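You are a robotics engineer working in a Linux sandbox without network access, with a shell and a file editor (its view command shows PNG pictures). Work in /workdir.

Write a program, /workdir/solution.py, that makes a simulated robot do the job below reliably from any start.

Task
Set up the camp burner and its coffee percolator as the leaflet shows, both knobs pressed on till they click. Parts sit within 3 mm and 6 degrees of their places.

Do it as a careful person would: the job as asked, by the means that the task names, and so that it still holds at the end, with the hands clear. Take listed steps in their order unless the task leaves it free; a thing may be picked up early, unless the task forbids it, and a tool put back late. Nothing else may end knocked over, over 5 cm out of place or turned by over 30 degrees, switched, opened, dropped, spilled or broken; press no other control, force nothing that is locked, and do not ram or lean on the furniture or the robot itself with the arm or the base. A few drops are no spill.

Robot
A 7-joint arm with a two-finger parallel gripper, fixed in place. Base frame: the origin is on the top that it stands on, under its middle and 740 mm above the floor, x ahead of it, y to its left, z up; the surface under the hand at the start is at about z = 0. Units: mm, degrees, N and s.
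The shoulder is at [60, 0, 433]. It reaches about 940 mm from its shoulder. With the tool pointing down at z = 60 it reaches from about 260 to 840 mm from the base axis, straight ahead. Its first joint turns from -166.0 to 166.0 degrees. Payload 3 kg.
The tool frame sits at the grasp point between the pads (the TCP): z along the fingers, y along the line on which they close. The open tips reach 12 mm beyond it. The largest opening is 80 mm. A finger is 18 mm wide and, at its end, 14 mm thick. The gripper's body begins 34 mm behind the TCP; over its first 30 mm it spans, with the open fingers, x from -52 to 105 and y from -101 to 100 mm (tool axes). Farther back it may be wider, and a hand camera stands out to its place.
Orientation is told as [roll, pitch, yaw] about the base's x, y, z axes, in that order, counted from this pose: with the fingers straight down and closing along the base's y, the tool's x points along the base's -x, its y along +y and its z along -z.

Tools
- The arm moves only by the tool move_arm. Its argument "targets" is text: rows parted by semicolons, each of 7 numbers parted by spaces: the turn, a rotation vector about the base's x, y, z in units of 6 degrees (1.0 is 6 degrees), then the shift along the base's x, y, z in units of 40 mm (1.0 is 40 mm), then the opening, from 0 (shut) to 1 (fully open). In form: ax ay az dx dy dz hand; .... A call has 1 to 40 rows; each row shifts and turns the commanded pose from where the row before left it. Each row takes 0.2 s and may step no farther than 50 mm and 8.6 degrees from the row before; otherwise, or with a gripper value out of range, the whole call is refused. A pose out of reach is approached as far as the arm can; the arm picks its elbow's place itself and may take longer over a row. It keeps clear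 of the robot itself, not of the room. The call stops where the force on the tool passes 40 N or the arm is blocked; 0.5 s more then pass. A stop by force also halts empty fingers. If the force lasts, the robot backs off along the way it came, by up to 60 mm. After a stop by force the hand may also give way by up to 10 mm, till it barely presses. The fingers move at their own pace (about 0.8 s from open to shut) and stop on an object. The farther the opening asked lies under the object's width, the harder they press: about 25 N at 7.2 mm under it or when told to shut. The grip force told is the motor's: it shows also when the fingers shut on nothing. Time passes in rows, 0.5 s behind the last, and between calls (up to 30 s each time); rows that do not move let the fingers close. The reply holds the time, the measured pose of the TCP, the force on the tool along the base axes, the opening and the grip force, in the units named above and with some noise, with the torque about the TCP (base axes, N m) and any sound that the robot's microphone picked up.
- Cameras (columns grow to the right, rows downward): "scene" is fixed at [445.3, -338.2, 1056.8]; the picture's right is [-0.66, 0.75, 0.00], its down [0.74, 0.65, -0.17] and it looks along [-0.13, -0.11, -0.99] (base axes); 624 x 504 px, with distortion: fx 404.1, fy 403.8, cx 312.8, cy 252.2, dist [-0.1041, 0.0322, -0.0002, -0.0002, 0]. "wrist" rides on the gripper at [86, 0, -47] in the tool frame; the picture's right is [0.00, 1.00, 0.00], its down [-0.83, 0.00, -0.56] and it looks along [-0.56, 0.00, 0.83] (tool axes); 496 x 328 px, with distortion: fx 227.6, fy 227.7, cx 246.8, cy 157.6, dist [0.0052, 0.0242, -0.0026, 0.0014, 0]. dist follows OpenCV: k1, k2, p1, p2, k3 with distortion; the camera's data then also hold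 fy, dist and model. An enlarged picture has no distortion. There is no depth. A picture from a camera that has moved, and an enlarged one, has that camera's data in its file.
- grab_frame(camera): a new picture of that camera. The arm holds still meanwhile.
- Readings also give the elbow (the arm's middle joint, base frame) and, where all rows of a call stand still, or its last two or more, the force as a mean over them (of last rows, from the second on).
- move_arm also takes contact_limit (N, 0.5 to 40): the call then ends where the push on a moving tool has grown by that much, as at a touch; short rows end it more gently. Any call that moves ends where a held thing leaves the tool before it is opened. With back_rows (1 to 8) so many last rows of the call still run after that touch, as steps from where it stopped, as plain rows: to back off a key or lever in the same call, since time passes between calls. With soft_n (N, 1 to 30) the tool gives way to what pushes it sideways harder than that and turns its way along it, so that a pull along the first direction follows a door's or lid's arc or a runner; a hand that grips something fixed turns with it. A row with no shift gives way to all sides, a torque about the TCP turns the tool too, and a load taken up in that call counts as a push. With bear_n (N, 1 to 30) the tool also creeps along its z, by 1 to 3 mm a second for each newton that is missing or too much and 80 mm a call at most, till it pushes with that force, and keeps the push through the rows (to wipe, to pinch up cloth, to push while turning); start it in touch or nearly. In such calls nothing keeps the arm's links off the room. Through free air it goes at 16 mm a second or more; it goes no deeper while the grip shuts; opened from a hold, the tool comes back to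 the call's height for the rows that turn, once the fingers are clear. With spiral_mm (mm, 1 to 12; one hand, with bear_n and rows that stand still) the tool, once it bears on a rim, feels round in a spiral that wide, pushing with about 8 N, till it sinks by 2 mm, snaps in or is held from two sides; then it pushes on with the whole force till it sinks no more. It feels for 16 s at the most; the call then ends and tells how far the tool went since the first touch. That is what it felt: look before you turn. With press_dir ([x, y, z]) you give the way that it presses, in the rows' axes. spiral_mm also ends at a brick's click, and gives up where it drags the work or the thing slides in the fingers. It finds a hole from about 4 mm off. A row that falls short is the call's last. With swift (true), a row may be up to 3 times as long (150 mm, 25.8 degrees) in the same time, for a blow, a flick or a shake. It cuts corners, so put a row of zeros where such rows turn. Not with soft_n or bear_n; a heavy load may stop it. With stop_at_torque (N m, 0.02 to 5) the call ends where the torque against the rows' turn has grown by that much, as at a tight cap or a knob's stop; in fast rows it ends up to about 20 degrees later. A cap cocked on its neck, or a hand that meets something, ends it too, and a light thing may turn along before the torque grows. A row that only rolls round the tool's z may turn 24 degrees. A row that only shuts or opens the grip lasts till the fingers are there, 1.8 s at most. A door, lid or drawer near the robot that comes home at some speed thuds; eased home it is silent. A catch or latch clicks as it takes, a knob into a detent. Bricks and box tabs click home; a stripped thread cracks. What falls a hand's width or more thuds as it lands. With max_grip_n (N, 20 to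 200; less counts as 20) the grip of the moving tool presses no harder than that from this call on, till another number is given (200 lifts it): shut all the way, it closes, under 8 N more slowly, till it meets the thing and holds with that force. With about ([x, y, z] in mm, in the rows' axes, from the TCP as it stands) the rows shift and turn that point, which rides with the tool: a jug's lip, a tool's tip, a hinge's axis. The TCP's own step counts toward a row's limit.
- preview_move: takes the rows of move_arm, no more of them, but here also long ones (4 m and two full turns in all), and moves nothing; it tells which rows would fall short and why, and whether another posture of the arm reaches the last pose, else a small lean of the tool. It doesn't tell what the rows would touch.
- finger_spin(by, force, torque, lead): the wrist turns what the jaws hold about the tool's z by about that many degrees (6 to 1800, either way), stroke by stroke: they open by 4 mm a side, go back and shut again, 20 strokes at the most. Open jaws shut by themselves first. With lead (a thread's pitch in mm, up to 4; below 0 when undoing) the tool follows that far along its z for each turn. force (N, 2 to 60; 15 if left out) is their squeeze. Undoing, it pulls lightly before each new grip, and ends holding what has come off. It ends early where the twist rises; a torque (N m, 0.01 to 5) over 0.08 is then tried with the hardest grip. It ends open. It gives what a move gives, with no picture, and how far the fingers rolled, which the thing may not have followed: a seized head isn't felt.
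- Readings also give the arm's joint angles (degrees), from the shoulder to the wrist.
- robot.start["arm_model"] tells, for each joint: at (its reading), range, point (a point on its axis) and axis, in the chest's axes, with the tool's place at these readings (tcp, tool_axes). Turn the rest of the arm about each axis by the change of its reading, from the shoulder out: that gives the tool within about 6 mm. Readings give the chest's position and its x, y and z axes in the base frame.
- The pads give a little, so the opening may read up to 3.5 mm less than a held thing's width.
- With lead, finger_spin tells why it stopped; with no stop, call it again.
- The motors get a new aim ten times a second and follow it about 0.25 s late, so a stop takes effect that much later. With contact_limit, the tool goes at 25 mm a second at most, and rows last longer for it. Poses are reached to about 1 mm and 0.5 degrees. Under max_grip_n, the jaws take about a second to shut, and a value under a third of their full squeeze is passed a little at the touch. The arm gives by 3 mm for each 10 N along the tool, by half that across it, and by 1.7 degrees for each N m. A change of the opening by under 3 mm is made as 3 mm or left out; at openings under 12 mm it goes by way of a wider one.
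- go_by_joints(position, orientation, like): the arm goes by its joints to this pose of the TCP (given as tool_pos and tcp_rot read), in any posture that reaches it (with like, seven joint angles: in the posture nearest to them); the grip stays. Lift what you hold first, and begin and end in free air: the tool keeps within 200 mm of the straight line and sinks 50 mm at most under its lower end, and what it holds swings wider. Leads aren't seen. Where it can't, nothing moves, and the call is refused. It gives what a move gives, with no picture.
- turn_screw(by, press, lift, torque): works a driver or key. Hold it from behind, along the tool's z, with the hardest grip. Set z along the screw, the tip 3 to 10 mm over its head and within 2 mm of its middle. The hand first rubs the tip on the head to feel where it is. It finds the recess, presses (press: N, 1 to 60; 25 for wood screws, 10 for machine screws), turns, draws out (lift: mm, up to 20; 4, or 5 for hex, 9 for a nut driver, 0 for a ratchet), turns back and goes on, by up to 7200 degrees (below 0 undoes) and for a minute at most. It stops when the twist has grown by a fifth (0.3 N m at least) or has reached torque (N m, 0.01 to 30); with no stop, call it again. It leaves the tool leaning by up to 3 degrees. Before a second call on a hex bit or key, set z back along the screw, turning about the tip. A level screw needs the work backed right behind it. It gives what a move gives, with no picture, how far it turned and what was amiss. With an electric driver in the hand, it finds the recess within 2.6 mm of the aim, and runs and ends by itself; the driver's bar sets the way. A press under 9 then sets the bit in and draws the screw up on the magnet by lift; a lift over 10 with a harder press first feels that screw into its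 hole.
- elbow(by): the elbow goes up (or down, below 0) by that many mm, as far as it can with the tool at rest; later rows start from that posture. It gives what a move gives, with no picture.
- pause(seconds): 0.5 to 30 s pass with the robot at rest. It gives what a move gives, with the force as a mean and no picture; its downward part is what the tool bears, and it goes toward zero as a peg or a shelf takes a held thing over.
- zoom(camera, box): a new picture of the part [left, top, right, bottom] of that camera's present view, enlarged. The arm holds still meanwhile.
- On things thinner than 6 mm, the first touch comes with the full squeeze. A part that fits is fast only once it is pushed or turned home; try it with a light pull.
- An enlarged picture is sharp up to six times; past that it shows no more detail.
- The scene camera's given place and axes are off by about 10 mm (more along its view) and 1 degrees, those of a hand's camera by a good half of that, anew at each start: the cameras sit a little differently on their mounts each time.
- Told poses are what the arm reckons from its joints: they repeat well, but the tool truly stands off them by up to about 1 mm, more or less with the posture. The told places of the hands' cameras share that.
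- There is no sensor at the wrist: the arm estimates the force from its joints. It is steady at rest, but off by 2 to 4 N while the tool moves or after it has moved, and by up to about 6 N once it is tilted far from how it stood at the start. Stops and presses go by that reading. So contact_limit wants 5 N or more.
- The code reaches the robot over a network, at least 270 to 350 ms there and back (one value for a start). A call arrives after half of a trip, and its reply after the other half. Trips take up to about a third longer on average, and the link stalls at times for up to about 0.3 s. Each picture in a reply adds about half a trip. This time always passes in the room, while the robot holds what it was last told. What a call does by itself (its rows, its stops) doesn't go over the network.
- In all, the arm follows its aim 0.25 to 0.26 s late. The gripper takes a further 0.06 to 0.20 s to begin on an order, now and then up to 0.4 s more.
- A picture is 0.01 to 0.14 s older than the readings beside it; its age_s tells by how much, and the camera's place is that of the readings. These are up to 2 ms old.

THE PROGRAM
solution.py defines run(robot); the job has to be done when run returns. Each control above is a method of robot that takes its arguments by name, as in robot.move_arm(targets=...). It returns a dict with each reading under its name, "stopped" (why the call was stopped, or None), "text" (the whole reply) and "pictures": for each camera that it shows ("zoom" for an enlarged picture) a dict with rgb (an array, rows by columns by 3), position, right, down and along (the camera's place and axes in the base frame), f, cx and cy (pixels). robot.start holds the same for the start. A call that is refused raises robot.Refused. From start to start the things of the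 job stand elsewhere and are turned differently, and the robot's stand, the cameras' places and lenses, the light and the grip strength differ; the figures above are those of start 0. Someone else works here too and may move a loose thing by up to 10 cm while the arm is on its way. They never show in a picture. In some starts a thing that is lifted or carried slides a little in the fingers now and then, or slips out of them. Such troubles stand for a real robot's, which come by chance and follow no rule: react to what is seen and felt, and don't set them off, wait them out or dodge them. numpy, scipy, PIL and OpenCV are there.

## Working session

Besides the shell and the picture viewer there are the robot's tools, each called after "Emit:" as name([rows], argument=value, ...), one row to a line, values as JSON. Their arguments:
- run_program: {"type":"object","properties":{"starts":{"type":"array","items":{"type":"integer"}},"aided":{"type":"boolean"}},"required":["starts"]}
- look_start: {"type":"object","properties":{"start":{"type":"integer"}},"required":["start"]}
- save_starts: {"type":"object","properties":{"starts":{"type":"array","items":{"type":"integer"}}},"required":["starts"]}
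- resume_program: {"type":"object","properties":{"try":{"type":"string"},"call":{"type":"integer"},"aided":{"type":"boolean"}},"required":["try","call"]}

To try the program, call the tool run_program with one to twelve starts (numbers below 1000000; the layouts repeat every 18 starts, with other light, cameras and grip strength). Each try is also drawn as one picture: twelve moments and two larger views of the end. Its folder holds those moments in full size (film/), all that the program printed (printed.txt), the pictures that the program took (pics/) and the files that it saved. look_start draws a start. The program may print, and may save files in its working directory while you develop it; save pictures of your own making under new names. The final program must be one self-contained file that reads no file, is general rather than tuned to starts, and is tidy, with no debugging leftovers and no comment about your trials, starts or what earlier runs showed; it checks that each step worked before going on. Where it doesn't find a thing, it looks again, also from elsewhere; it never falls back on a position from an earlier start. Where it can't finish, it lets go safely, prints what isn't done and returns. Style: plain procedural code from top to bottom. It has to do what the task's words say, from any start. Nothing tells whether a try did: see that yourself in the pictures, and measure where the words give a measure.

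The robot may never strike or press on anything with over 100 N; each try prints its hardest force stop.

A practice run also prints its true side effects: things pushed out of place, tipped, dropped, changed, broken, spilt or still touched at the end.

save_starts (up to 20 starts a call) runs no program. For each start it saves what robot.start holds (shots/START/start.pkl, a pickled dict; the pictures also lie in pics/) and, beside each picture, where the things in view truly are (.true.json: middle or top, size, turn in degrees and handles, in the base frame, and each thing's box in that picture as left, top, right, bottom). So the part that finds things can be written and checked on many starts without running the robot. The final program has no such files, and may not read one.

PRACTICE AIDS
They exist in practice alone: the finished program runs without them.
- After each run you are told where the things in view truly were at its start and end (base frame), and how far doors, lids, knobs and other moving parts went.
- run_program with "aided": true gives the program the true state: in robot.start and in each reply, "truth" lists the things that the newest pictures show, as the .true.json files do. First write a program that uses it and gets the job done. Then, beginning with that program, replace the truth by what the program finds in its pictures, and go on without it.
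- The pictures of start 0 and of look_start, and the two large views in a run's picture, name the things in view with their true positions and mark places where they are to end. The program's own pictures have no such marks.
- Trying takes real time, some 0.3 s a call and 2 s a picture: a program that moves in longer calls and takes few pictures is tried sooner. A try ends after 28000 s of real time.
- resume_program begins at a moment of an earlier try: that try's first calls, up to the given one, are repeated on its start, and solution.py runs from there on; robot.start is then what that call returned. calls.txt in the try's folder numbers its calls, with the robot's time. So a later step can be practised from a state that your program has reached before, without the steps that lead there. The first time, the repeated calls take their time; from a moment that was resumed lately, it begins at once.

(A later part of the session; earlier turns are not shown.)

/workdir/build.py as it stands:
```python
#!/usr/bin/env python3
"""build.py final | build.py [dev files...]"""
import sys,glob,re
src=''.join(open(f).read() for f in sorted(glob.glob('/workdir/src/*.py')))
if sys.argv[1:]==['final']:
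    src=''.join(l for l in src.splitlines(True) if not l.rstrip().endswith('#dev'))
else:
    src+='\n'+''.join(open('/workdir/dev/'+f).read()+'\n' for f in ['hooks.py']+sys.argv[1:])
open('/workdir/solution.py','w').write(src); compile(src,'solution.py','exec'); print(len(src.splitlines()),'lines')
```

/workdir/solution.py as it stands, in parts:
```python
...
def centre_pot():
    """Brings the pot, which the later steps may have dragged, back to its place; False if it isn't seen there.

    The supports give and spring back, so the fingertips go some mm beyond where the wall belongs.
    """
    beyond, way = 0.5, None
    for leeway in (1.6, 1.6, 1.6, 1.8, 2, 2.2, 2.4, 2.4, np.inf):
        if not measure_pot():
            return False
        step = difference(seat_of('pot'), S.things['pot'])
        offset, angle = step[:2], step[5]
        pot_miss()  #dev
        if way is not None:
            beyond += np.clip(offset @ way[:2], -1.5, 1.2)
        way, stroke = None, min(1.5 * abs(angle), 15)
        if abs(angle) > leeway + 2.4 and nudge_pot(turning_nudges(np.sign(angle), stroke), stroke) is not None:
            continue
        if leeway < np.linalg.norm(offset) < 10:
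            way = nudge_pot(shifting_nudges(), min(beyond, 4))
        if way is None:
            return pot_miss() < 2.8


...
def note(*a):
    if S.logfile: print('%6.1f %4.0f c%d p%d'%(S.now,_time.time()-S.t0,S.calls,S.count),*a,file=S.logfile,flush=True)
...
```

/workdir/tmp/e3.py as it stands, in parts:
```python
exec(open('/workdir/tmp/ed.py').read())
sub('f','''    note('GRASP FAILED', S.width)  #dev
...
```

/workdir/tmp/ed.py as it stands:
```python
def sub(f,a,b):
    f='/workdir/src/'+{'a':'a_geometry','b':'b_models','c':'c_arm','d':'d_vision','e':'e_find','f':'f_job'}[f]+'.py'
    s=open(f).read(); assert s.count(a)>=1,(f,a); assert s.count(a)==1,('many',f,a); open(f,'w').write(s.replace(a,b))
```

```bash
cd /workdir; for r in runs/079_*; do echo == $r; sed -n '/SPOIL/,$p' $r/log.txt | grep -v " side q" | cut -c1-190; done
```

```text
== runs/079_start189
 618.4  698 c294 p84 SPOIL 1
 620.8  701 c295 p84 NUDGE 15 [-1.    0.05 -0.  ] [-0.01 -0.26 -0.97] [ 155. -399.  157.]
 620.8  702 c295 p84 travel [ 118. -397.  157.] 39
 637.2  712 c300 p84 nudged [15.  -0.1  0.2  0.5 -0.2 -0.2] [-0.1 -1.5  0.4]
 644.2  722 c302 p84 travel [ 256. -455.  259.] 27
 654.5  728 c305 p85 travel [ 135. -385.  244.] 20
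 660.9  732 c308 p86 travel [ 134. -562.  244.] 23
 667.9  750 c311 p87 POT OFF [-2.2 -0.1 -0.1  0.   0.   7.3] err [ 0.2 -1.2  0.5] tilt 0/0 yaw -1 err [-0.8 -0.7  0.4] tilt 0/0 yaw -0
 678.9  756 c312 p87 NUDGE 10.96354018881888 [ 0.99 -0.17  0.  ] [-0.18 -0.56 -0.81] [ 220. -405.  139.]
 678.9  757 c312 p87 travel [ 256. -411.  139.] 38
 694.9  765 c317 p87 nudged [-10.8   2.   -0.1  -0.2   0.2  -0.1] [ 0.2 -1.1 -0.5]
 701.2  774 c319 p87 travel [ 258. -456.  259.] 45
 716.1  781 c322 p88 travel [ 137. -386.  244.] 20
 722.4  785 c325 p89 travel [ 136. -562.  244.] 23
 729.5  799 c328 p90 POT OFF [-2.   0.1 -0.3 -0.   0.   4.6] err [-0.6 -1.4  0.6] tilt 0/0 yaw -0 err [-0.8 -0.7  0.4] tilt 0/0 yaw -0
 741.2  806 c329 p90 NUDGE 6.973420786179636 [ 0.99 -0.12  0.  ] [-0.15 -0.57 -0.81] [ 216. -404.  139.]
 741.2  807 c329 p90 travel [ 252. -408.  139.] 39
 757.0  816 c334 p90 nudged [-6.7  0.3  0.7  0.1  0.  -0.2] [-0.5 -3.2 -0.4]
 763.1  825 c336 p90 travel [ 257. -456.  259.] 46
 778.4  834 c339 p91 travel [ 137. -386.  244.] 20
 784.8  838 c342 p92 travel [ 136. -562.  244.] 23
 792.6  854 c345 p93 POT OFF [-1.9  0.1 -0.3 -0.   0.1  4.6] err [-0.7 -1.2  0.6] tilt 0/0 yaw -0 err [-0.8 -0.5  0.4] tilt 0/0 yaw -0
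 803.9  860 c346 p93 NUDGE 6.835715660406377 [ 0.99 -0.12  0.  ] [-0.15 -0.57 -0.81] [ 216. -403.  139.]
 803.9  865 c346 p93 travel [ 252. -408.  139.] 46
 825.2  877 c351 p93 nudged [-6.8 -0.1 -0.7 -0.4  0.3  0.3] [ 0.  -3.5 -1.8]
 831.3  887 c353 p93 travel [ 257. -456.  259.] 47
 847.3  895 c356 p94 travel [ 137. -386.  244.] 20
 853.8  899 c359 p95 travel [ 136. -562.  244.] 23
 860.9  911 c362 p96 POT OFF [-1.9  0.2 -0.2 -0.   0.1  4.6] err [ 0.4 -1.4  0.6] tilt 0/0 yaw -0 err [-0.7 -0.7  0.4] tilt 0/0 yaw -0
 872.1  916 c363 p96 NUDGE 6.8800748397752045 [ 0.99 -0.12  0.  ] [-0.15 -0.57 -0.81] [ 216. -404.  139.]
 872.1  921 c363 p96 travel [ 252. -408.  139.] 48
 894.8  933 c369 p96 nudged [-6.8  1.9 -0.5  0.2  0.3  0.1] [ 0.2 -3.1  0.4]
 901.3  943 c371 p96 travel [ 257. -456.  259.] 47
 917.6  951 c374 p97 travel [ 137. -386.  244.] 20
 924.1  955 c377 p98 travel [ 136. -562.  244.] 22
 931.2  968 c380 p99 POT OFF [-2.   0.  -0.3 -0.1  0.1  4.5] err [ 0.2 -1.5  0.6] tilt 0/0 yaw -0 err [-1.  -0.8  0.4] tilt 0/0 yaw -1
 942.5  973 c381 p99 NUDGE 6.752869013701585 [ 0.99 -0.12  0.  ] [-0.15 -0.57 -0.81] [ 215. -404.  139.]
 942.5  980 c381 p99 travel [ 252. -408.  139.] 49
 965.9  992 c387 p99 nudged [-7.2  1.2  0.1 -0.1 -0.1 -0.2] [ 0.8 -1.6 -0.5]
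 972.0 1004 c389 p99 travel [ 257. -456.  259.] 47
 989.8 1012 c392 p100 travel [ 137. -386.  244.] 20
 996.3 1016 c395 p101 travel [ 136. -562.  244.] 25
1003.9 1029 c398 p102 POT OFF [-1.9  0.1 -0.2 -0.1  0.1  4.4] err [ 0.1 -1.5  0.6] tilt 0/0 yaw 0 err [-1.  -0.8  0.4] tilt 0/0 yaw -1
1003.9 1029 c398 p102 POT OFF [-1.9  0.1 -0.2 -0.1  0.1  4.4] err [ 0.1 -1.5  0.6] tilt 0/0 yaw 0 err [-1.  -0.8  0.4] tilt 0/0 yaw -1
1003.9 1029 c398 p102 CENTRED True
1003.9 1029 c398 p102 SPOIL -1
1015.8 1034 c399 p102 NUDGE 15 [ 0.99 -0.12  0.  ] [-0.15 -0.57 -0.81] [ 215. -404.  139.]
1015.8 1040 c399 p102 travel [ 252. -408.  139.] None
1015.8 1040 c399 p102 NUDGE 15 [ 0.99 -0.12  0.  ] [-0.15 -0.57 -0.81] [ 215. -404.  139.]
1015.8 1047 c399 p102 travel [ 252. -408.  139.] None
1015.8 1047 c399 p102 NUDGE 15 [ 0.99 -0.12  0.  ] [-0.18 -0.43 -0.88] [ 215. -404.  139.]
1015.8 1048 c399 p102 travel [ 252. -409.  139.] 53
1050.8 1067 c405 p102 nudged [-14.4   2.   -0.5   0.3   0.1  -0.1] [-0.4 -1.1  0.2]
1057.6 1082 c407 p102 travel [ 257. -456.  259.] None
1057.6 1087 c407 p102 travel [ 222. -475.  270.] None
1057.6 1093 c407 p102 travel [ 221. -466.  270.] None
1057.6 1101 c407 p102 travel [ 136. -386.  244.] None
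1057.6 1108 c407 p102 travel [ 151. -411.  259.] None
1057.6 1114 c407 p102 travel [ 169. -404.  259.] None
1057.6 1121 c407 p102 travel [ 136. -562.  244.] None
1057.6 1129 c407 p102 travel [ 150. -537.  259.] None
1057.6 1137 c407 p102 travel [ 115. -546.  244.] None
1057.6 1137 c407 p102 CENTRED False
1091.0 1153 c409 p103 END
== runs/079_start193
 578.0  635 c273 p81 SPOIL 1
 580.3  636 c274 p81 NUDGE 15 [ 0.01 -1.   -0.  ] [ 0.58  0.09 -0.81] [ 400. -221.  138.]
 580.3  643 c274 p81 travel [ 400. -258.  138.] None
 580.3  643 c274 p81 NUDGE 15 [ 0.01 -1.   -0.  ] [ 0.78  0.12 -0.62] [ 399. -217.  138.]
 580.3  650 c274 p81 travel [ 400. -254.  138.] None
 580.3  650 c274 p81 NUDGE 15 [ 0.01 -1.   -0.  ] [ 0.45  0.14 -0.88] [ 400. -221.  139.]
 580.3  651 c274 p81 travel [ 401. -258.  139.] 22
 606.2  666 c279 p81 nudged [ 0.4 14.8 -0.1  0.3 -0.1  0.2] [ 1.3 -1.   1.3]
 612.9  675 c281 p81 travel [473. -89. 243.] 31
 624.2  681 c284 p82 travel [ 386. -242.  243.] 23
 631.2  685 c287 p83 travel [ 561. -242.  243.] 23
 638.4  702 c290 p84 POT OFF [ 0.5 -3.6  0.1  0.  -0.1  6.3] err [ 0.7  0.4 -0.1] tilt 0/0 yaw -0 err [ 0.5 -0.1 -0. ] tilt 0/0 yaw 0
 652.1  710 c291 p84 NUDGE 9.50373701984156 [0.09 1.   0.  ] [ 0.26 -0.02 -0.97] [ 404. -156.  157.]
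 652.1  710 c291 p84 travel [ 407. -120.  157.] 37
 668.1  721 c296 p84 nudged [ -0.9 -10.9   0.2  -0.3  -0.    0. ] [-0.2 -0.2  1.9]
 674.4  728 c298 p84 travel [473. -87. 243.] 24
 683.4  733 c300 p84 travel [473. -87. 243.] 3
 684.9  734 c302 p85 travel [ 386. -239.  243.] 23
 692.0  739 c305 p86 travel [ 562. -239.  243.] 23
 699.0  754 c308 p87 POT OFF [-0.2 -1.  -0.1  0.  -0.1  2.3] err [0.3 0.2 0.1] tilt 0/0 yaw -0 err [ 0.5 -0.  -0. ] tilt 0/0 yaw -0
 699.0  754 c308 p87 POT OFF [-0.2 -1.  -0.1  0.  -0.1  2.3] err [0.3 0.2 0.1] tilt 0/0 yaw -0 err [ 0.5 -0.  -0. ] tilt 0/0 yaw -0
 699.0  754 c308 p87 CENTRED True
 699.0  754 c308 p87 SPOIL -1
 709.9  759 c309 p87 NUDGE 15 [ 0.02  1.   -0.  ] [ 0.26 -0.01 -0.97] [ 402. -164.  157.]
 709.9  760 c309 p87 travel [ 403. -127.  157.] 34
 724.6  770 c314 p87 nudged [ -0.2 -14.6   0.4  -0.1  -0.1  -0.2] [0.5 0.8 1.3]
 731.2  778 c316 p87 travel [474. -89. 243.] 38
 744.5  785 c319 p88   TRUTH MOVED pot [469.0, -195.0, 138.0] -> [466.0, -200.0, 138.0] tilt 0
 744.5  786 c319 p88 travel [ 386. -241.  243.] 23
 751.6  790 c322 p89 travel [ 562. -241.  243.] 23
 758.8  805 c325 p90 POT OFF [ 2.7  2.2 -0.2  0.  -0.1 -5.2] err [0.6 0.6 0.2] tilt 0/0 yaw 0 err [ 0.5  0.  -0. ] tilt 0/0 yaw -0
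 770.7  810 c326 p90 NUDGE 7.821623435806417 [ 0.11 -0.99 -0.  ] [ 0.57  0.14 -0.81] [ 400. -231.  139.]
 770.7  816 c326 p90 travel [ 404. -267.  139.] None
 770.7  816 c326 p90 NUDGE 7.821623435806417 [ 0.11 -0.99 -0.  ] [ 0.57  0.14 -0.81] [ 400. -231.  139.]
 770.7  819 c326 p90 travel [ 404. -267.  139.] 80
 803.5  837 c332 p90 nudged [-0.9  7.8 -0.2 -0.2 -0.4  0. ] [ 2.3  0.2 -0.4]
 809.6  849 c334 p90 travel [472. -91. 243.] 30
 821.0  855 c337 p91 travel [ 384. -244.  243.] 23
 828.1  859 c340 p92 travel [ 560. -243.  243.] 23
 835.2  873 c343 p93 POT OFF [ 1.5  2.  -0.1  0.  -0.1 -3.1] err [0.6 0.3 0.1] tilt 0/0 yaw 0 err [ 0.4  0.1 -0. ] tilt 0/0 yaw 0
 846.2  878 c344 p93 NUDGE 0.5 [-0.59 -0.81  0.  ] [ 0.19  0.67 -0.72] [ 435. -244.  110.]
 846.2  879 c344 p93 travel [ 413. -273.  110.] 25
 858.5  886 c349 p93 nudged [ 0.3  0.2  0.3  0.1 -0.  -0.2] [2.4 1.3 3.3]
 864.0  893 c351 p93 travel [473. -91. 243.] 41
 875.1  900 c354 p94 travel [ 385. -243.  243.] 23
 882.2  904 c357 p95 travel [ 561. -243.  243.] 23
 889.3  917 c360 p96 POT OFF [ 1.3  1.5  0.   0.1 -0.2 -3.8] err [ 0.8  0.5 -0. ] tilt 0/0 yaw -0 err [ 0.3 -0.1 -0. ] tilt 0/0 yaw 0
 900.2  921 c361 p96 NUDGE 1.7 [-0.66 -0.75  0.  ] [ 0.25  0.65 -0.72] [ 431. -240.  110.]
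 900.2  922 c361 p96 travel [ 406. -268.  110.] 25
 912.9  929 c366 p96 nudged [ 0.6  0.8  0.2  0.   0.2 -0. ] [ 0.4 -0.6  3.5]
 918.8  936 c368 p96 travel [473. -91. 243.] 40
 930.2  942 c370 p96 travel [473. -91. 243.] 3
 931.7  944 c372 p97 travel [ 385. -243.  243.] 23
 938.9  948 c375 p98 travel [ 561. -243.  243.] 23
 946.0  961 c378 p99 POT OFF [ 0.3  1.4  0.1  0.  -0.1 -3. ] err [ 0.8 -0.3 -0.2] tilt 0/0 yaw 0 err [ 0.4 -0.1 -0. ] tilt 0/0 yaw 0
 946.0  961 c378 p99 POT OFF [ 0.3  1.4  0.1  0.  -0.1 -3. ] err [ 0.8 -0.3 -0.2] tilt 0/0 yaw 0 err [ 0.4 -0.1 -0. ] tilt 0/0 yaw 0
 946.0  961 c378 p99 CENTRED True
 959.5  968 c380 p100 END
== runs/079_start194
 585.1  702 c293 p83 SPOIL 1
 587.9  705 c294 p83 NUDGE 15 [-0.1  1.  -0. ] [-0.79 -0.08 -0.61] [ 537. -168.  138.]
 587.9  706 c294 p83 travel [ 533. -131.  138.] 21
 599.4  713 c299 p83 nudged [  1.8 -14.4   0.1  -0.2   0.1   0.1] [ 0.6 -1.6 -2.3]
 605.9  722 c301 p83 travel [ 465. -303.  244.] 34
 618.0  729 c304 p84 travel [ 490. -178.  270.] 39
 628.1  734 c307 p85 travel [ 403. -165.  259.] 20
 634.4  752 c310 p86 POT OFF [-0.4  3.1 -0.1  0.1 -0.   5.4] err [-0.6 -0.4  0.2] tilt 0/0 yaw -1 err [-0.1 -0.3  0.1] tilt 0/0 yaw -0
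 645.7  758 c311 p86 NUDGE 8.169132042335917 [ 0. -1.  0.] [-0.79 -0.   -0.61] [ 540. -222.  138.]
 645.7  758 c311 p86 travel [ 540. -259.  138.] 20
 656.8  765 c316 p86 nudged [-0.3  8.9  0.3 -0.3 -0.2  0. ] [-0.4 -4.3 -1. ]
 663.1  773 c318 p86 travel [ 465. -305.  244.] 26
 672.9  779 c321 p87 travel [ 491. -180.  270.] 42
 683.9  784 c324 p88 travel [ 404. -168.  259.] 20
 690.4  797 c327 p89 POT OFF [-0.   2.9  0.1  0.1 -0.1  4. ] err [-1.  -0.8  0. ] tilt 0/0 yaw -0 err [-0.2 -0.2  0.1] tilt 0/0 yaw -0
 701.7  803 c328 p89 NUDGE 6.006001061267865 [ 0.03 -1.    0.  ] [-0.79 -0.02 -0.61] [ 540. -220.  138.]
 701.7  804 c328 p89 travel [ 541. -257.  138.] 21
 713.0  810 c333 p89 nudged [ 0.   6.3  0.7 -0.1  0.  -0.1] [ 1.  -4.6 -2.3]
 719.0  819 c335 p89 travel [ 465. -305.  244.] 27
 729.0  835 c338 p90 travel [ 490. -180.  270.] 42
 740.0  841 c341 p91 travel [ 404. -167.  259.] 20
 746.3  856 c344 p92 POT OFF [ 0.2  2.8  0.3  0.1 -0.   3.8] err [-1.1 -0.7 -0.2] tilt 0/0 yaw -0 err [ 0.  -0.3  0.1] tilt 0/0 yaw -0
 757.5  861 c345 p92 NUDGE 0.5 [-0.06 -1.    0.  ] [ 0.04  0.69 -0.72] [ 456. -258.  111.]
 757.5  862 c345 p92 travel [ 454. -295.  111.] 31
 770.8  870 c350 p92 nudged [-0.5 -0.5 -0.2 -0.1  0.2  0. ] [ 2.  -2.5 -0.8]
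 776.3  875 c352 p92 travel [ 465. -305.  243.] 11
 780.3  878 c355 p93 travel [ 490. -180.  270.] 38
 790.3  884 c358 p94 travel [ 404. -167.  259.] 20
 796.6  896 c361 p95 POT OFF [ 0.   2.6  0.3  0.2 -0.1  3.6] err [-1.1 -0.5 -0.2] tilt 0/0 yaw -0 err [-0.2 -0.4  0.1] tilt 0/0 yaw -0
 807.9  901 c362 p95 NUDGE 1.7 [-0.02 -1.    0.  ] [ 0.01  0.69 -0.72] [ 458. -259.  111.]
 807.9  902 c362 p95 travel [ 458. -296.  111.] 31
 821.2  910 c367 p95 nudged [-0.4  1.2  0.1 -0.3  0.   0.2] [ 1.3 -5.7 -1.5]
 826.8  915 c369 p95 travel [ 465. -305.  244.] 11
 830.9  918 c372 p96 travel [ 490. -180.  270.] 38
 840.9  923 c375 p97 travel [ 404. -167.  259.] 20
 847.2  936 c378 p98 POT OFF [ 0.4  1.7  0.3  0.1 -0.   3.7] err [-0.4 -0.6 -0.2] tilt 0/0 yaw -0 err [-0.1 -0.3  0.1] tilt 0/0 yaw -0
 847.2  936 c378 p98 POT OFF [ 0.4  1.7  0.3  0.1 -0.   3.7] err [-0.4 -0.6 -0.2] tilt 0/0 yaw -0 err [-0.1 -0.3  0.1] tilt 0/0 yaw -0
 847.2  936 c378 p98 CENTRED True
 847.2  936 c378 p98 SPOIL -1
 860.4  943 c379 p98 NUDGE 15 [ 0.03 -1.    0.  ] [-0.79 -0.03 -0.61] [ 540. -218.  138.]
 860.4  944 c379 p98 travel [ 541. -255.  138.] 23
 872.9  952 c384 p98 nudged [-0.5 14.4 -0.2 -0.2 -0.3  0.1] [-0.1 -3.7 -2.7]
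 879.5  960 c386 p98 travel [ 465. -304.  244.] 26
 889.8  966 c389 p99 travel [ 490. -179.  270.] 38
 899.8  971 c392 p100 travel [ 404. -167.  259.] 20
 906.2  986 c395 p101 POT OFF [ 0.2 -2.   0.1  0.1 -0.1 -0.4] err [-0.2 -0.1 -0. ] tilt 0/0 yaw -0 err [-0.1 -0.2  0.1] tilt 0/0 yaw -1
 918.7  991 c396 p101 NUDGE 0.5 [-0.91  0.42  0.  ] [ 0.76  0.21 -0.62] [ 399. -168.  109.]
 918.7 1000 c396 p101 travel [ 365. -153.  109.] 40
 941.7 1011 c401 p101 nudged [ 0.3 -0.5 -0.1 -0.  -0.  -0.2] [-0.5  0.3 -1. ]
 947.4 1022 c403 p101 travel [ 465. -302.  244.] 72
 971.2 1035 c407 p102 travel [ 490. -177.  270.] 46
 983.3 1041 c410 p103 travel [ 404. -164.  259.] 20
 989.7 1053 c413 p104 POT OFF [ 0.1 -0.4  0.2  0.1 -0.1  1.1] err [-1.2 -0.2 -0.1] tilt 0/0 yaw -1 err [-0.3 -0.4  0.1] tilt 0/0 yaw -1
 989.7 1053 c413 p104 POT OFF [ 0.1 -0.4  0.2  0.1 -0.1  1.1] err [-1.2 -0.2 -0.1] tilt 0/0 yaw -1 err [-0.3 -0.4  0.1] tilt 0/0 yaw -1
 989.7 1053 c413 p104 CENTRED True
1001.6 1059 c415 p105 END
== runs/079_start201
 579.0  657 c273 p80 SPOIL 1
 581.3  658 c274 p80 NUDGE 15 [-1.   -0.09  0.  ] [ 0.02 -0.26 -0.97] [  89. -416.  157.]
 581.3  659 c274 p80 travel [  52. -419.  157.] 15
 592.6  668 c279 p80 nudged [15.1  1.6 -0.1 -0.4 -0.1  0. ] [-2.1  0.6 -0.8]
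 599.3  676 c281 p80 travel [ 198. -466.  258.] 26
 607.2  681 c284 p81   TRUTH MOVED pot [122.0, -482.0, 138.0] -> [127.0, -481.0, 138.0] tilt 0
 607.2  681 c284 p81 travel [  78. -398.  243.] 21
 613.8  685 c287 p82 travel [  79. -573.  243.] 23
 620.7  701 c290 p83 POT OFF [-2.2  2.1 -0.1  0.1  0.   5.6] err [-0.2 -1.   0. ] tilt 0/0 yaw 0 err [-0.6 -0.  -0.1] tilt 0/0 yaw -0
 634.6  708 c291 p83 NUDGE 8.337007132685343 [ 1.   -0.01 -0.  ] [-0.13 -0.45 -0.88] [ 151. -414.  139.]
 634.6  709 c291 p83 travel [ 188. -414.  139.] 44
 651.8  719 c296 p83 nudged [-8.4 -0.1  0.4  0.1  0.2  0.2] [ 0.5  0.3 -0.5]
 658.0  725 c298 p83 travel [ 200. -466.  258.] 16
 663.1  729 c301 p84 travel [  80. -398.  243.] 21
 669.7  732 c304 p85 travel [  81. -573.  243.] 23
 676.8  750 c307 p86 POT OFF [-1.7  2.1 -0.   0.2  0.   4.4] err [ 0.1  0.1 -0.1] tilt 0/0 yaw -1 err [-0.6  0.1 -0.1] tilt 0/0 yaw -0
 687.7  755 c308 p86 NUDGE 6.602721845603506 [ 1.    0.01 -0.  ] [-0.13 -0.45 -0.88] [ 149. -413.  138.]
 687.7  756 c308 p86 travel [ 186. -413.  138.] 44
 699.9  763 c310 p86 travel [ 186. -413.  138.] 17
 710.4  769 c315 p86 nudged [-6.6 -0.8 -0.4  0.   0.   0. ] [ 0.3 -0.2 -0.6]
 716.2  774 c317 p86 travel [ 200. -466.  258.] 22
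 722.6  779 c320 p87 travel [  79. -398.  243.] 41
 734.2  786 c323 p88 travel [  80. -573.  243.] 50
 749.1  805 c327 p89 POT OFF [-1.6  2.2 -0.1  0.2  0.   4.2] err [-0.2 -0.   0. ] tilt 0/0 yaw -0 err [ 0.3  0.  -0.1] tilt 0/0 yaw -0
 760.4  811 c328 p89 NUDGE 6.263590299353466 [ 1.    0.01 -0.  ] [-0.12 -0.45 -0.88] [ 149. -413.  138.]
 760.4  811 c328 p89 travel [ 186. -413.  138.] 35
 774.2  818 c333 p89 nudged [-6.2  0.2  0.3 -0.2 -0.1 -0.1] [ 0.7 -0.2  0.9]
 780.2  825 c335 p89 travel [ 200. -466.  258.] 17
 785.5  828 c338 p90 travel [  79. -398.  243.] 21
 792.1  833 c341 p91 travel [  80. -573.  243.] 23
 799.1  848 c344 p92 POT OFF [-1.3  2.2 -0.1  0.2 -0.   4.1] err [-0.5 -0.3 -0. ] tilt 0/0 yaw -0 err [ 0.3 -0.2 -0.1] tilt 0/0 yaw -0
 810.1  852 c345 p92 NUDGE 0.5 [ 0.5  -0.87  0.  ] [-0.12  0.68 -0.72] [ 164. -543.  110.]
 810.1  852 c345 p92 travel [ 182. -575.  110.] 13
 819.3  859 c350 p92 nudged [-0.1  0.1  0.5 -0.  -0.3 -0.1] [ 0.3 -1.5 -1.7]
 824.9  872 c352 p92 travel [ 200. -466.  258.] 54
 846.7  885 c356 p93 travel [  79. -398.  243.] 32
 855.8  889 c359 p94 travel [  80. -573.  243.] 24
 862.9  901 c362 p95 POT OFF [ 0.1  0.3 -0.2  0.2 -0.   3.5] err [ 0.1 -0.3  0.1] tilt 0/0 yaw 0 err [ 0.3 -0.1 -0.1] tilt 0/0 yaw -0
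 862.9  901 c362 p95 POT OFF [ 0.1  0.3 -0.2  0.2 -0.   3.5] err [ 0.1 -0.3  0.1] tilt 0/0 yaw 0 err [ 0.3 -0.1 -0.1] tilt 0/0 yaw -0
 862.9  901 c362 p95 CENTRED True
 862.9  901 c362 p95 SPOIL -1
 873.7  906 c363 p95 NUDGE 15 [ 1.    0.02 -0.  ] [ 0.01 -0.26 -0.97] [ 151. -411.  157.]
 873.7  906 c363 p95 travel [ 188. -411.  157.] 38
 888.6  916 c368 p95 nudged [-15.5  -0.6   0.3   0.2   0.2  -0.1] [ 0.6 -0.5 -0.6]
 895.3  922 c370 p95 travel [ 199. -465.  258.] 19
 900.9  925 c372 p95 travel [ 199. -465.  258.] 4
 902.6  926 c374 p96 travel [  78. -397.  243.] 21
 909.3  930 c377 p97 travel [  79. -572.  243.] 23
 916.4  945 c380 p98 POT OFF [ 2.3 -0.3 -0.3  0.1 -0.1 -4.4] err [ 0.4 -1.   0.2] tilt 0/0 yaw 0 err [ 0.2 -0.2 -0.1] tilt 0/0 yaw -0
 929.5  951 c381 p98 NUDGE 6.673284144801096 [-0.99 -0.16  0.  ] [ 0.04 -0.26 -0.97] [  81. -417.  157.]
 929.5  952 c381 p98 travel [  44. -423.  157.] 33
 943.7  960 c386 p98 nudged [ 6.6  0.7  0.1  0.1 -0.2  0. ] [-3.   1.8  0. ]
 949.9  965 c388 p98 travel [ 197. -465.  258.] 24
 957.2  970 c391 p99 travel [  76. -397.  243.] 21
 963.9  974 c394 p100 travel [  77. -572.  243.] 23
 970.8  988 c397 p101 POT OFF [ 2.  -0.8 -0.1  0.1 -0.1 -2.3] err [ 0.1 -0.2  0. ] tilt 0/0 yaw 0 err [ 0.3 -0.  -0.1] tilt 0/0 yaw -0
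 982.9  993 c398 p101 NUDGE 0.5 [-0.99 -0.14  0.  ] [ 0.46  0.52 -0.72] [  58. -499.  110.]
 982.9  993 c398 p101 travel [  22. -504.  110.] 13
 992.0  998 c403 p101 nudged [ 0.3 -0.1 -0.4  0.4  0.2  0.4] [-1.4 -1.1 -2.1]
 997.7 1004 c405 p101 travel [ 197. -464.  258.] 48
1011.3 1011 c409 p102 travel [  76. -397.  243.] 21
1017.9 1015 c412 p103 travel [  78. -572.  243.] 23
1024.8 1028 c415 p104 POT OFF [ 1.9 -1.1  0.1  0.1 -0.1 -2.1] err [ 0.3 -1.  -0.2] tilt 0/0 yaw -0 err [ 0.4 -0.  -0.1] tilt 0/0 yaw -0
1036.9 1033 c416 p104 NUDGE 1.7 [-0.96 -0.27  0.  ] [ 0.39  0.57 -0.72] [  60. -508.  110.]
1036.9 1033 c416 p104 travel [  24. -518.  110.] 12
1045.9 1039 c421 p104 nudged [ 1.8  0.3  0.1 -0.2  0.1 -0.2] [-1.5 -0.4 -2.3]
1052.0 1045 c423 p104 travel [ 197. -464.  258.] 49
1065.6 1052 c427 p105 travel [  77. -396.  243.] 23
1072.5 1056 c430 p106 travel [  78. -571.  243.] 23
1079.5 1068 c433 p107 POT OFF [ 0.9 -1.7 -0.1  0.1 -0.1 -1.9] err [ 0.4 -0.3 -0. ] tilt 0/0 yaw -0 err [ 0.4  0.  -0.1] tilt 0/0 yaw -0
1089.7 1073 c434 p107 NUDGE 2.092491650018453 [ 0.53  0.85 -0.  ] [-0.37 -0.59 -0.72] [ 157. -439.  110.]
1089.7 1075 c434 p107 travel [ 177. -408.  110.] 54
1110.8 1088 c440 p107 nudged [-0.9 -2.   0.4  0.  -0.1  0.2] [ 0.   1.3 -0.5]
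1116.5 1094 c442 p107 travel [ 198. -464.  258.] 20
1122.3 1098 c445 p108 travel [  77. -396.  243.] 21
1129.0 1103 c448 p109 travel [  78. -571.  243.] 23
1136.0 1117 c451 p110 POT OFF [ 2.   0.2 -0.2  0.1 -0.1 -2.7] err [ 0.  -0.1  0.1] tilt 0/0 yaw -0 err [ 0.3  0.1 -0.1] tilt 0/0 yaw -0
1136.0 1117 c451 p110 POT OFF [ 2.   0.2 -0.2  0.1 -0.1 -2.7] err [ 0.  -0.1  0.1] tilt 0/0 yaw -0 err [ 0.3  0.1 -0.1] tilt 0/0 yaw -0
1136.0 1117 c451 p110 CENTRED True
1150.2 1124 c453 p111 END
```

```bash
cd /workdir && python3 - <<'E'
exec(open('/workdir/tmp/ed.py').read())
sub('f','min(1.5 * abs(angle), 15)','min(5.5 + 1.3 * abs(angle), 17)')
sub('f','leeway + 2.4 and','leeway + 3 and')
sub('f','so the fingertips go some mm beyond where the wall belongs.','so the fingertips go some mm beyond where the wall or the handle belongs.')
E
./build.py final; grep -c "#dev\|note(\|truth\|open(" solution.py; awk 'length>120' solution.py | wc -l; python3 -m pyflakes solution.py 2>&1 | head; cp solution.py tmp/solution_v14_final.py; rm -rf tmp/src_v14; cp -r src tmp/src_v14; sed -n '/^def ranked_nudges/,$p' solution.py
```

```text
2054 lines
0
0
python3.13: No module named pyflakes
def ranked_nudges(tools, ways, costs, spared):
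    """Those poses of the shut hand on the pot that keep off the spared points, the best first, with their ways back."""
    costs = costs + work_costs(shifted(tools, 7 * ways), 30 * ways, 0, points_on(S.built), obstacles(S.built))
    rest = np.vstack([points_on(name for name in S.built if name != 'pot'), spared])
    costs[hand_room(tools, 0, rest) <= 5] = np.inf
    return [(tools[index], ways[index]) for index in np.argsort(costs) if np.isfinite(costs[index])]


def shifting_nudges():
    """Ways to push the pot to its place, low on its wall so that it doesn't tip, with the hand's pose at the end."""
    pot, turns = S.things['pot'], lattice(range(-60, 61, 15), range(-40, 41, 20), (44, 52))
    place = shift(*seat_of('pot')[:3, 3] - pot[:3, 3]) @ pot
    x, y, _ = apply(np.linalg.inv(place), pot[:3, 3])
    sides = np.array([place @ turn(z=np.degrees(np.arctan2(y, x)) + aside) for aside in turns[:, 0]])
    tools = sides @ [shift(x=46.4, z=30) @ turn(z=180 + yaw) @ DOWN @ turn(y=-lean) @ shift(9, 14 * np.sign(yaw), -12)
                     for _, yaw, lean in turns]
    costs = (turns[:, 0] / 20) ** 2 + (turns[:, 1] / 40) ** 2
    return ranked_nudges(tools, sides[:, :3, 0], costs, apply(place, OFF_THE_WALL))


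def turning_nudges(side, stroke):
    """Ways to turn the pot with a finger against one side of its handle, with the hand's pose at the first touch."""
    pot, turns = S.things['pot'], lattice((-16, -8, 0, 8, 16), (0, 15, 28, 36, 44, 52), (58, 66, 76, 86))
    skin = surface(SHAPES['pot'], 2.5)
    handle, body = apply(pot, skin[skin[:, 0] > 49]), apply(pot, skin[skin[:, 0] < 49])
    tools = np.array([pot @ shift(78, 45 * side, height) @ turn(z=180 + yaw) @ DOWN @ turn(y=-lean) @ turn(z=flip)
                      for flip in (0, 180) for yaw, lean, height in turns]) @ shift(z=-3)
    ways, costs = np.tile(side * pot[:3, 1], (len(tools), 1)), np.tile((turns[:, 0] / 15) ** 2 + turns[:, 2] / 5, 2)
    costs[hand_room(tools, 0, handle) < 6] = np.inf
    for _ in range(6):
        tools = shifted(tools, -hand_room(tools, 0, handle)[:, None] * ways)
    costs[hand_room(shifted(tools, -stroke * ways), 0, np.vstack([body, obstacles(['pot'])])) < 6] = np.inf
    return ranked_nudges(tools, ways, costs, body)


def nudge_pot(nudges, beyond):
    """Pushes the pot with the shut fingers, so many mm beyond the first pose in reach; returns the way back or None."""
    set_opening(0)
    for tool, way in nudges[:4]:
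        if travel(shift(*37 * way) @ tool):
            approach([shift(*gap * way) @ tool for gap in (15, 5, -beyond)])
            return way if glide(shift(*37 * way) @ tool, 3) else None
    return None


def centre_pot():
    """Brings the pot, which the later steps may have dragged, back to its place; False if it isn't seen there.

    The supports give and spring back, so the fingertips go some mm beyond where the wall or the handle belongs.
    """
    beyond, way = 0.5, None
    for leeway in (1.6, 1.6, 1.6, 1.8, 2, 2.2, 2.4, 2.4, np.inf):
        if not measure_pot():
            return False
        step = difference(seat_of('pot'), S.things['pot'])
        offset, angle = step[:2], step[5]
        if way is not None:
            beyond += np.clip(offset @ way[:2], -1.5, 1.2)
        way, stroke = None, min(5.5 + 1.3 * abs(angle), 17)
        if abs(angle) > leeway + 3 and nudge_pot(turning_nudges(np.sign(angle), stroke), stroke) is not None:
            continue
        if leeway < np.linalg.norm(offset) < 10:
            way = nudge_pot(shifting_nudges(), min(beyond, 4))
        if way is None:
            return pot_miss() < 2.8


def finish_off():
    """Sees to it that the pot ends in the middle of the burner, with its lid on; False if it doesn't."""
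    S.things['knobbed lid'] = S.things.pop('lid')
    del S.things['lid knob']
    S.built[-2:] = ['knobbed lid']
    for _ in range(3):
        centred = centre_pot()
        if sits_right('knobbed lid'):
            return centred
        if not install('knobbed lid'):
            break
    return False


def run(robot):
    start_up(robot)
    if not get_bearings():
        print("Not done: the burner and its leaflet weren't found.")
        return
    search()
    S.tabletop = Delaunay([pose[:2, 3] for name, pose in S.things.items() if name not in ('stand', 'robot')]
                          + list(apply(S.things['leaflet'], [(-200, 0, 0), (200, 0, 0)])[:, :2]))
    if not all(name in S.built or install(name) for name in STEPS):
        print('Not done:', ', '.join(name for name in STEPS if name not in S.built))
    elif not finish_off():
        print("Not done: the pot isn't seen in the middle of the burner with its lid on.")
    if S.held:
        feel(shift(z=-S.aim[2, 3]) @ S.aim)
        let_go(S.held, S.tool @ S.grip)
    rise(60)
```

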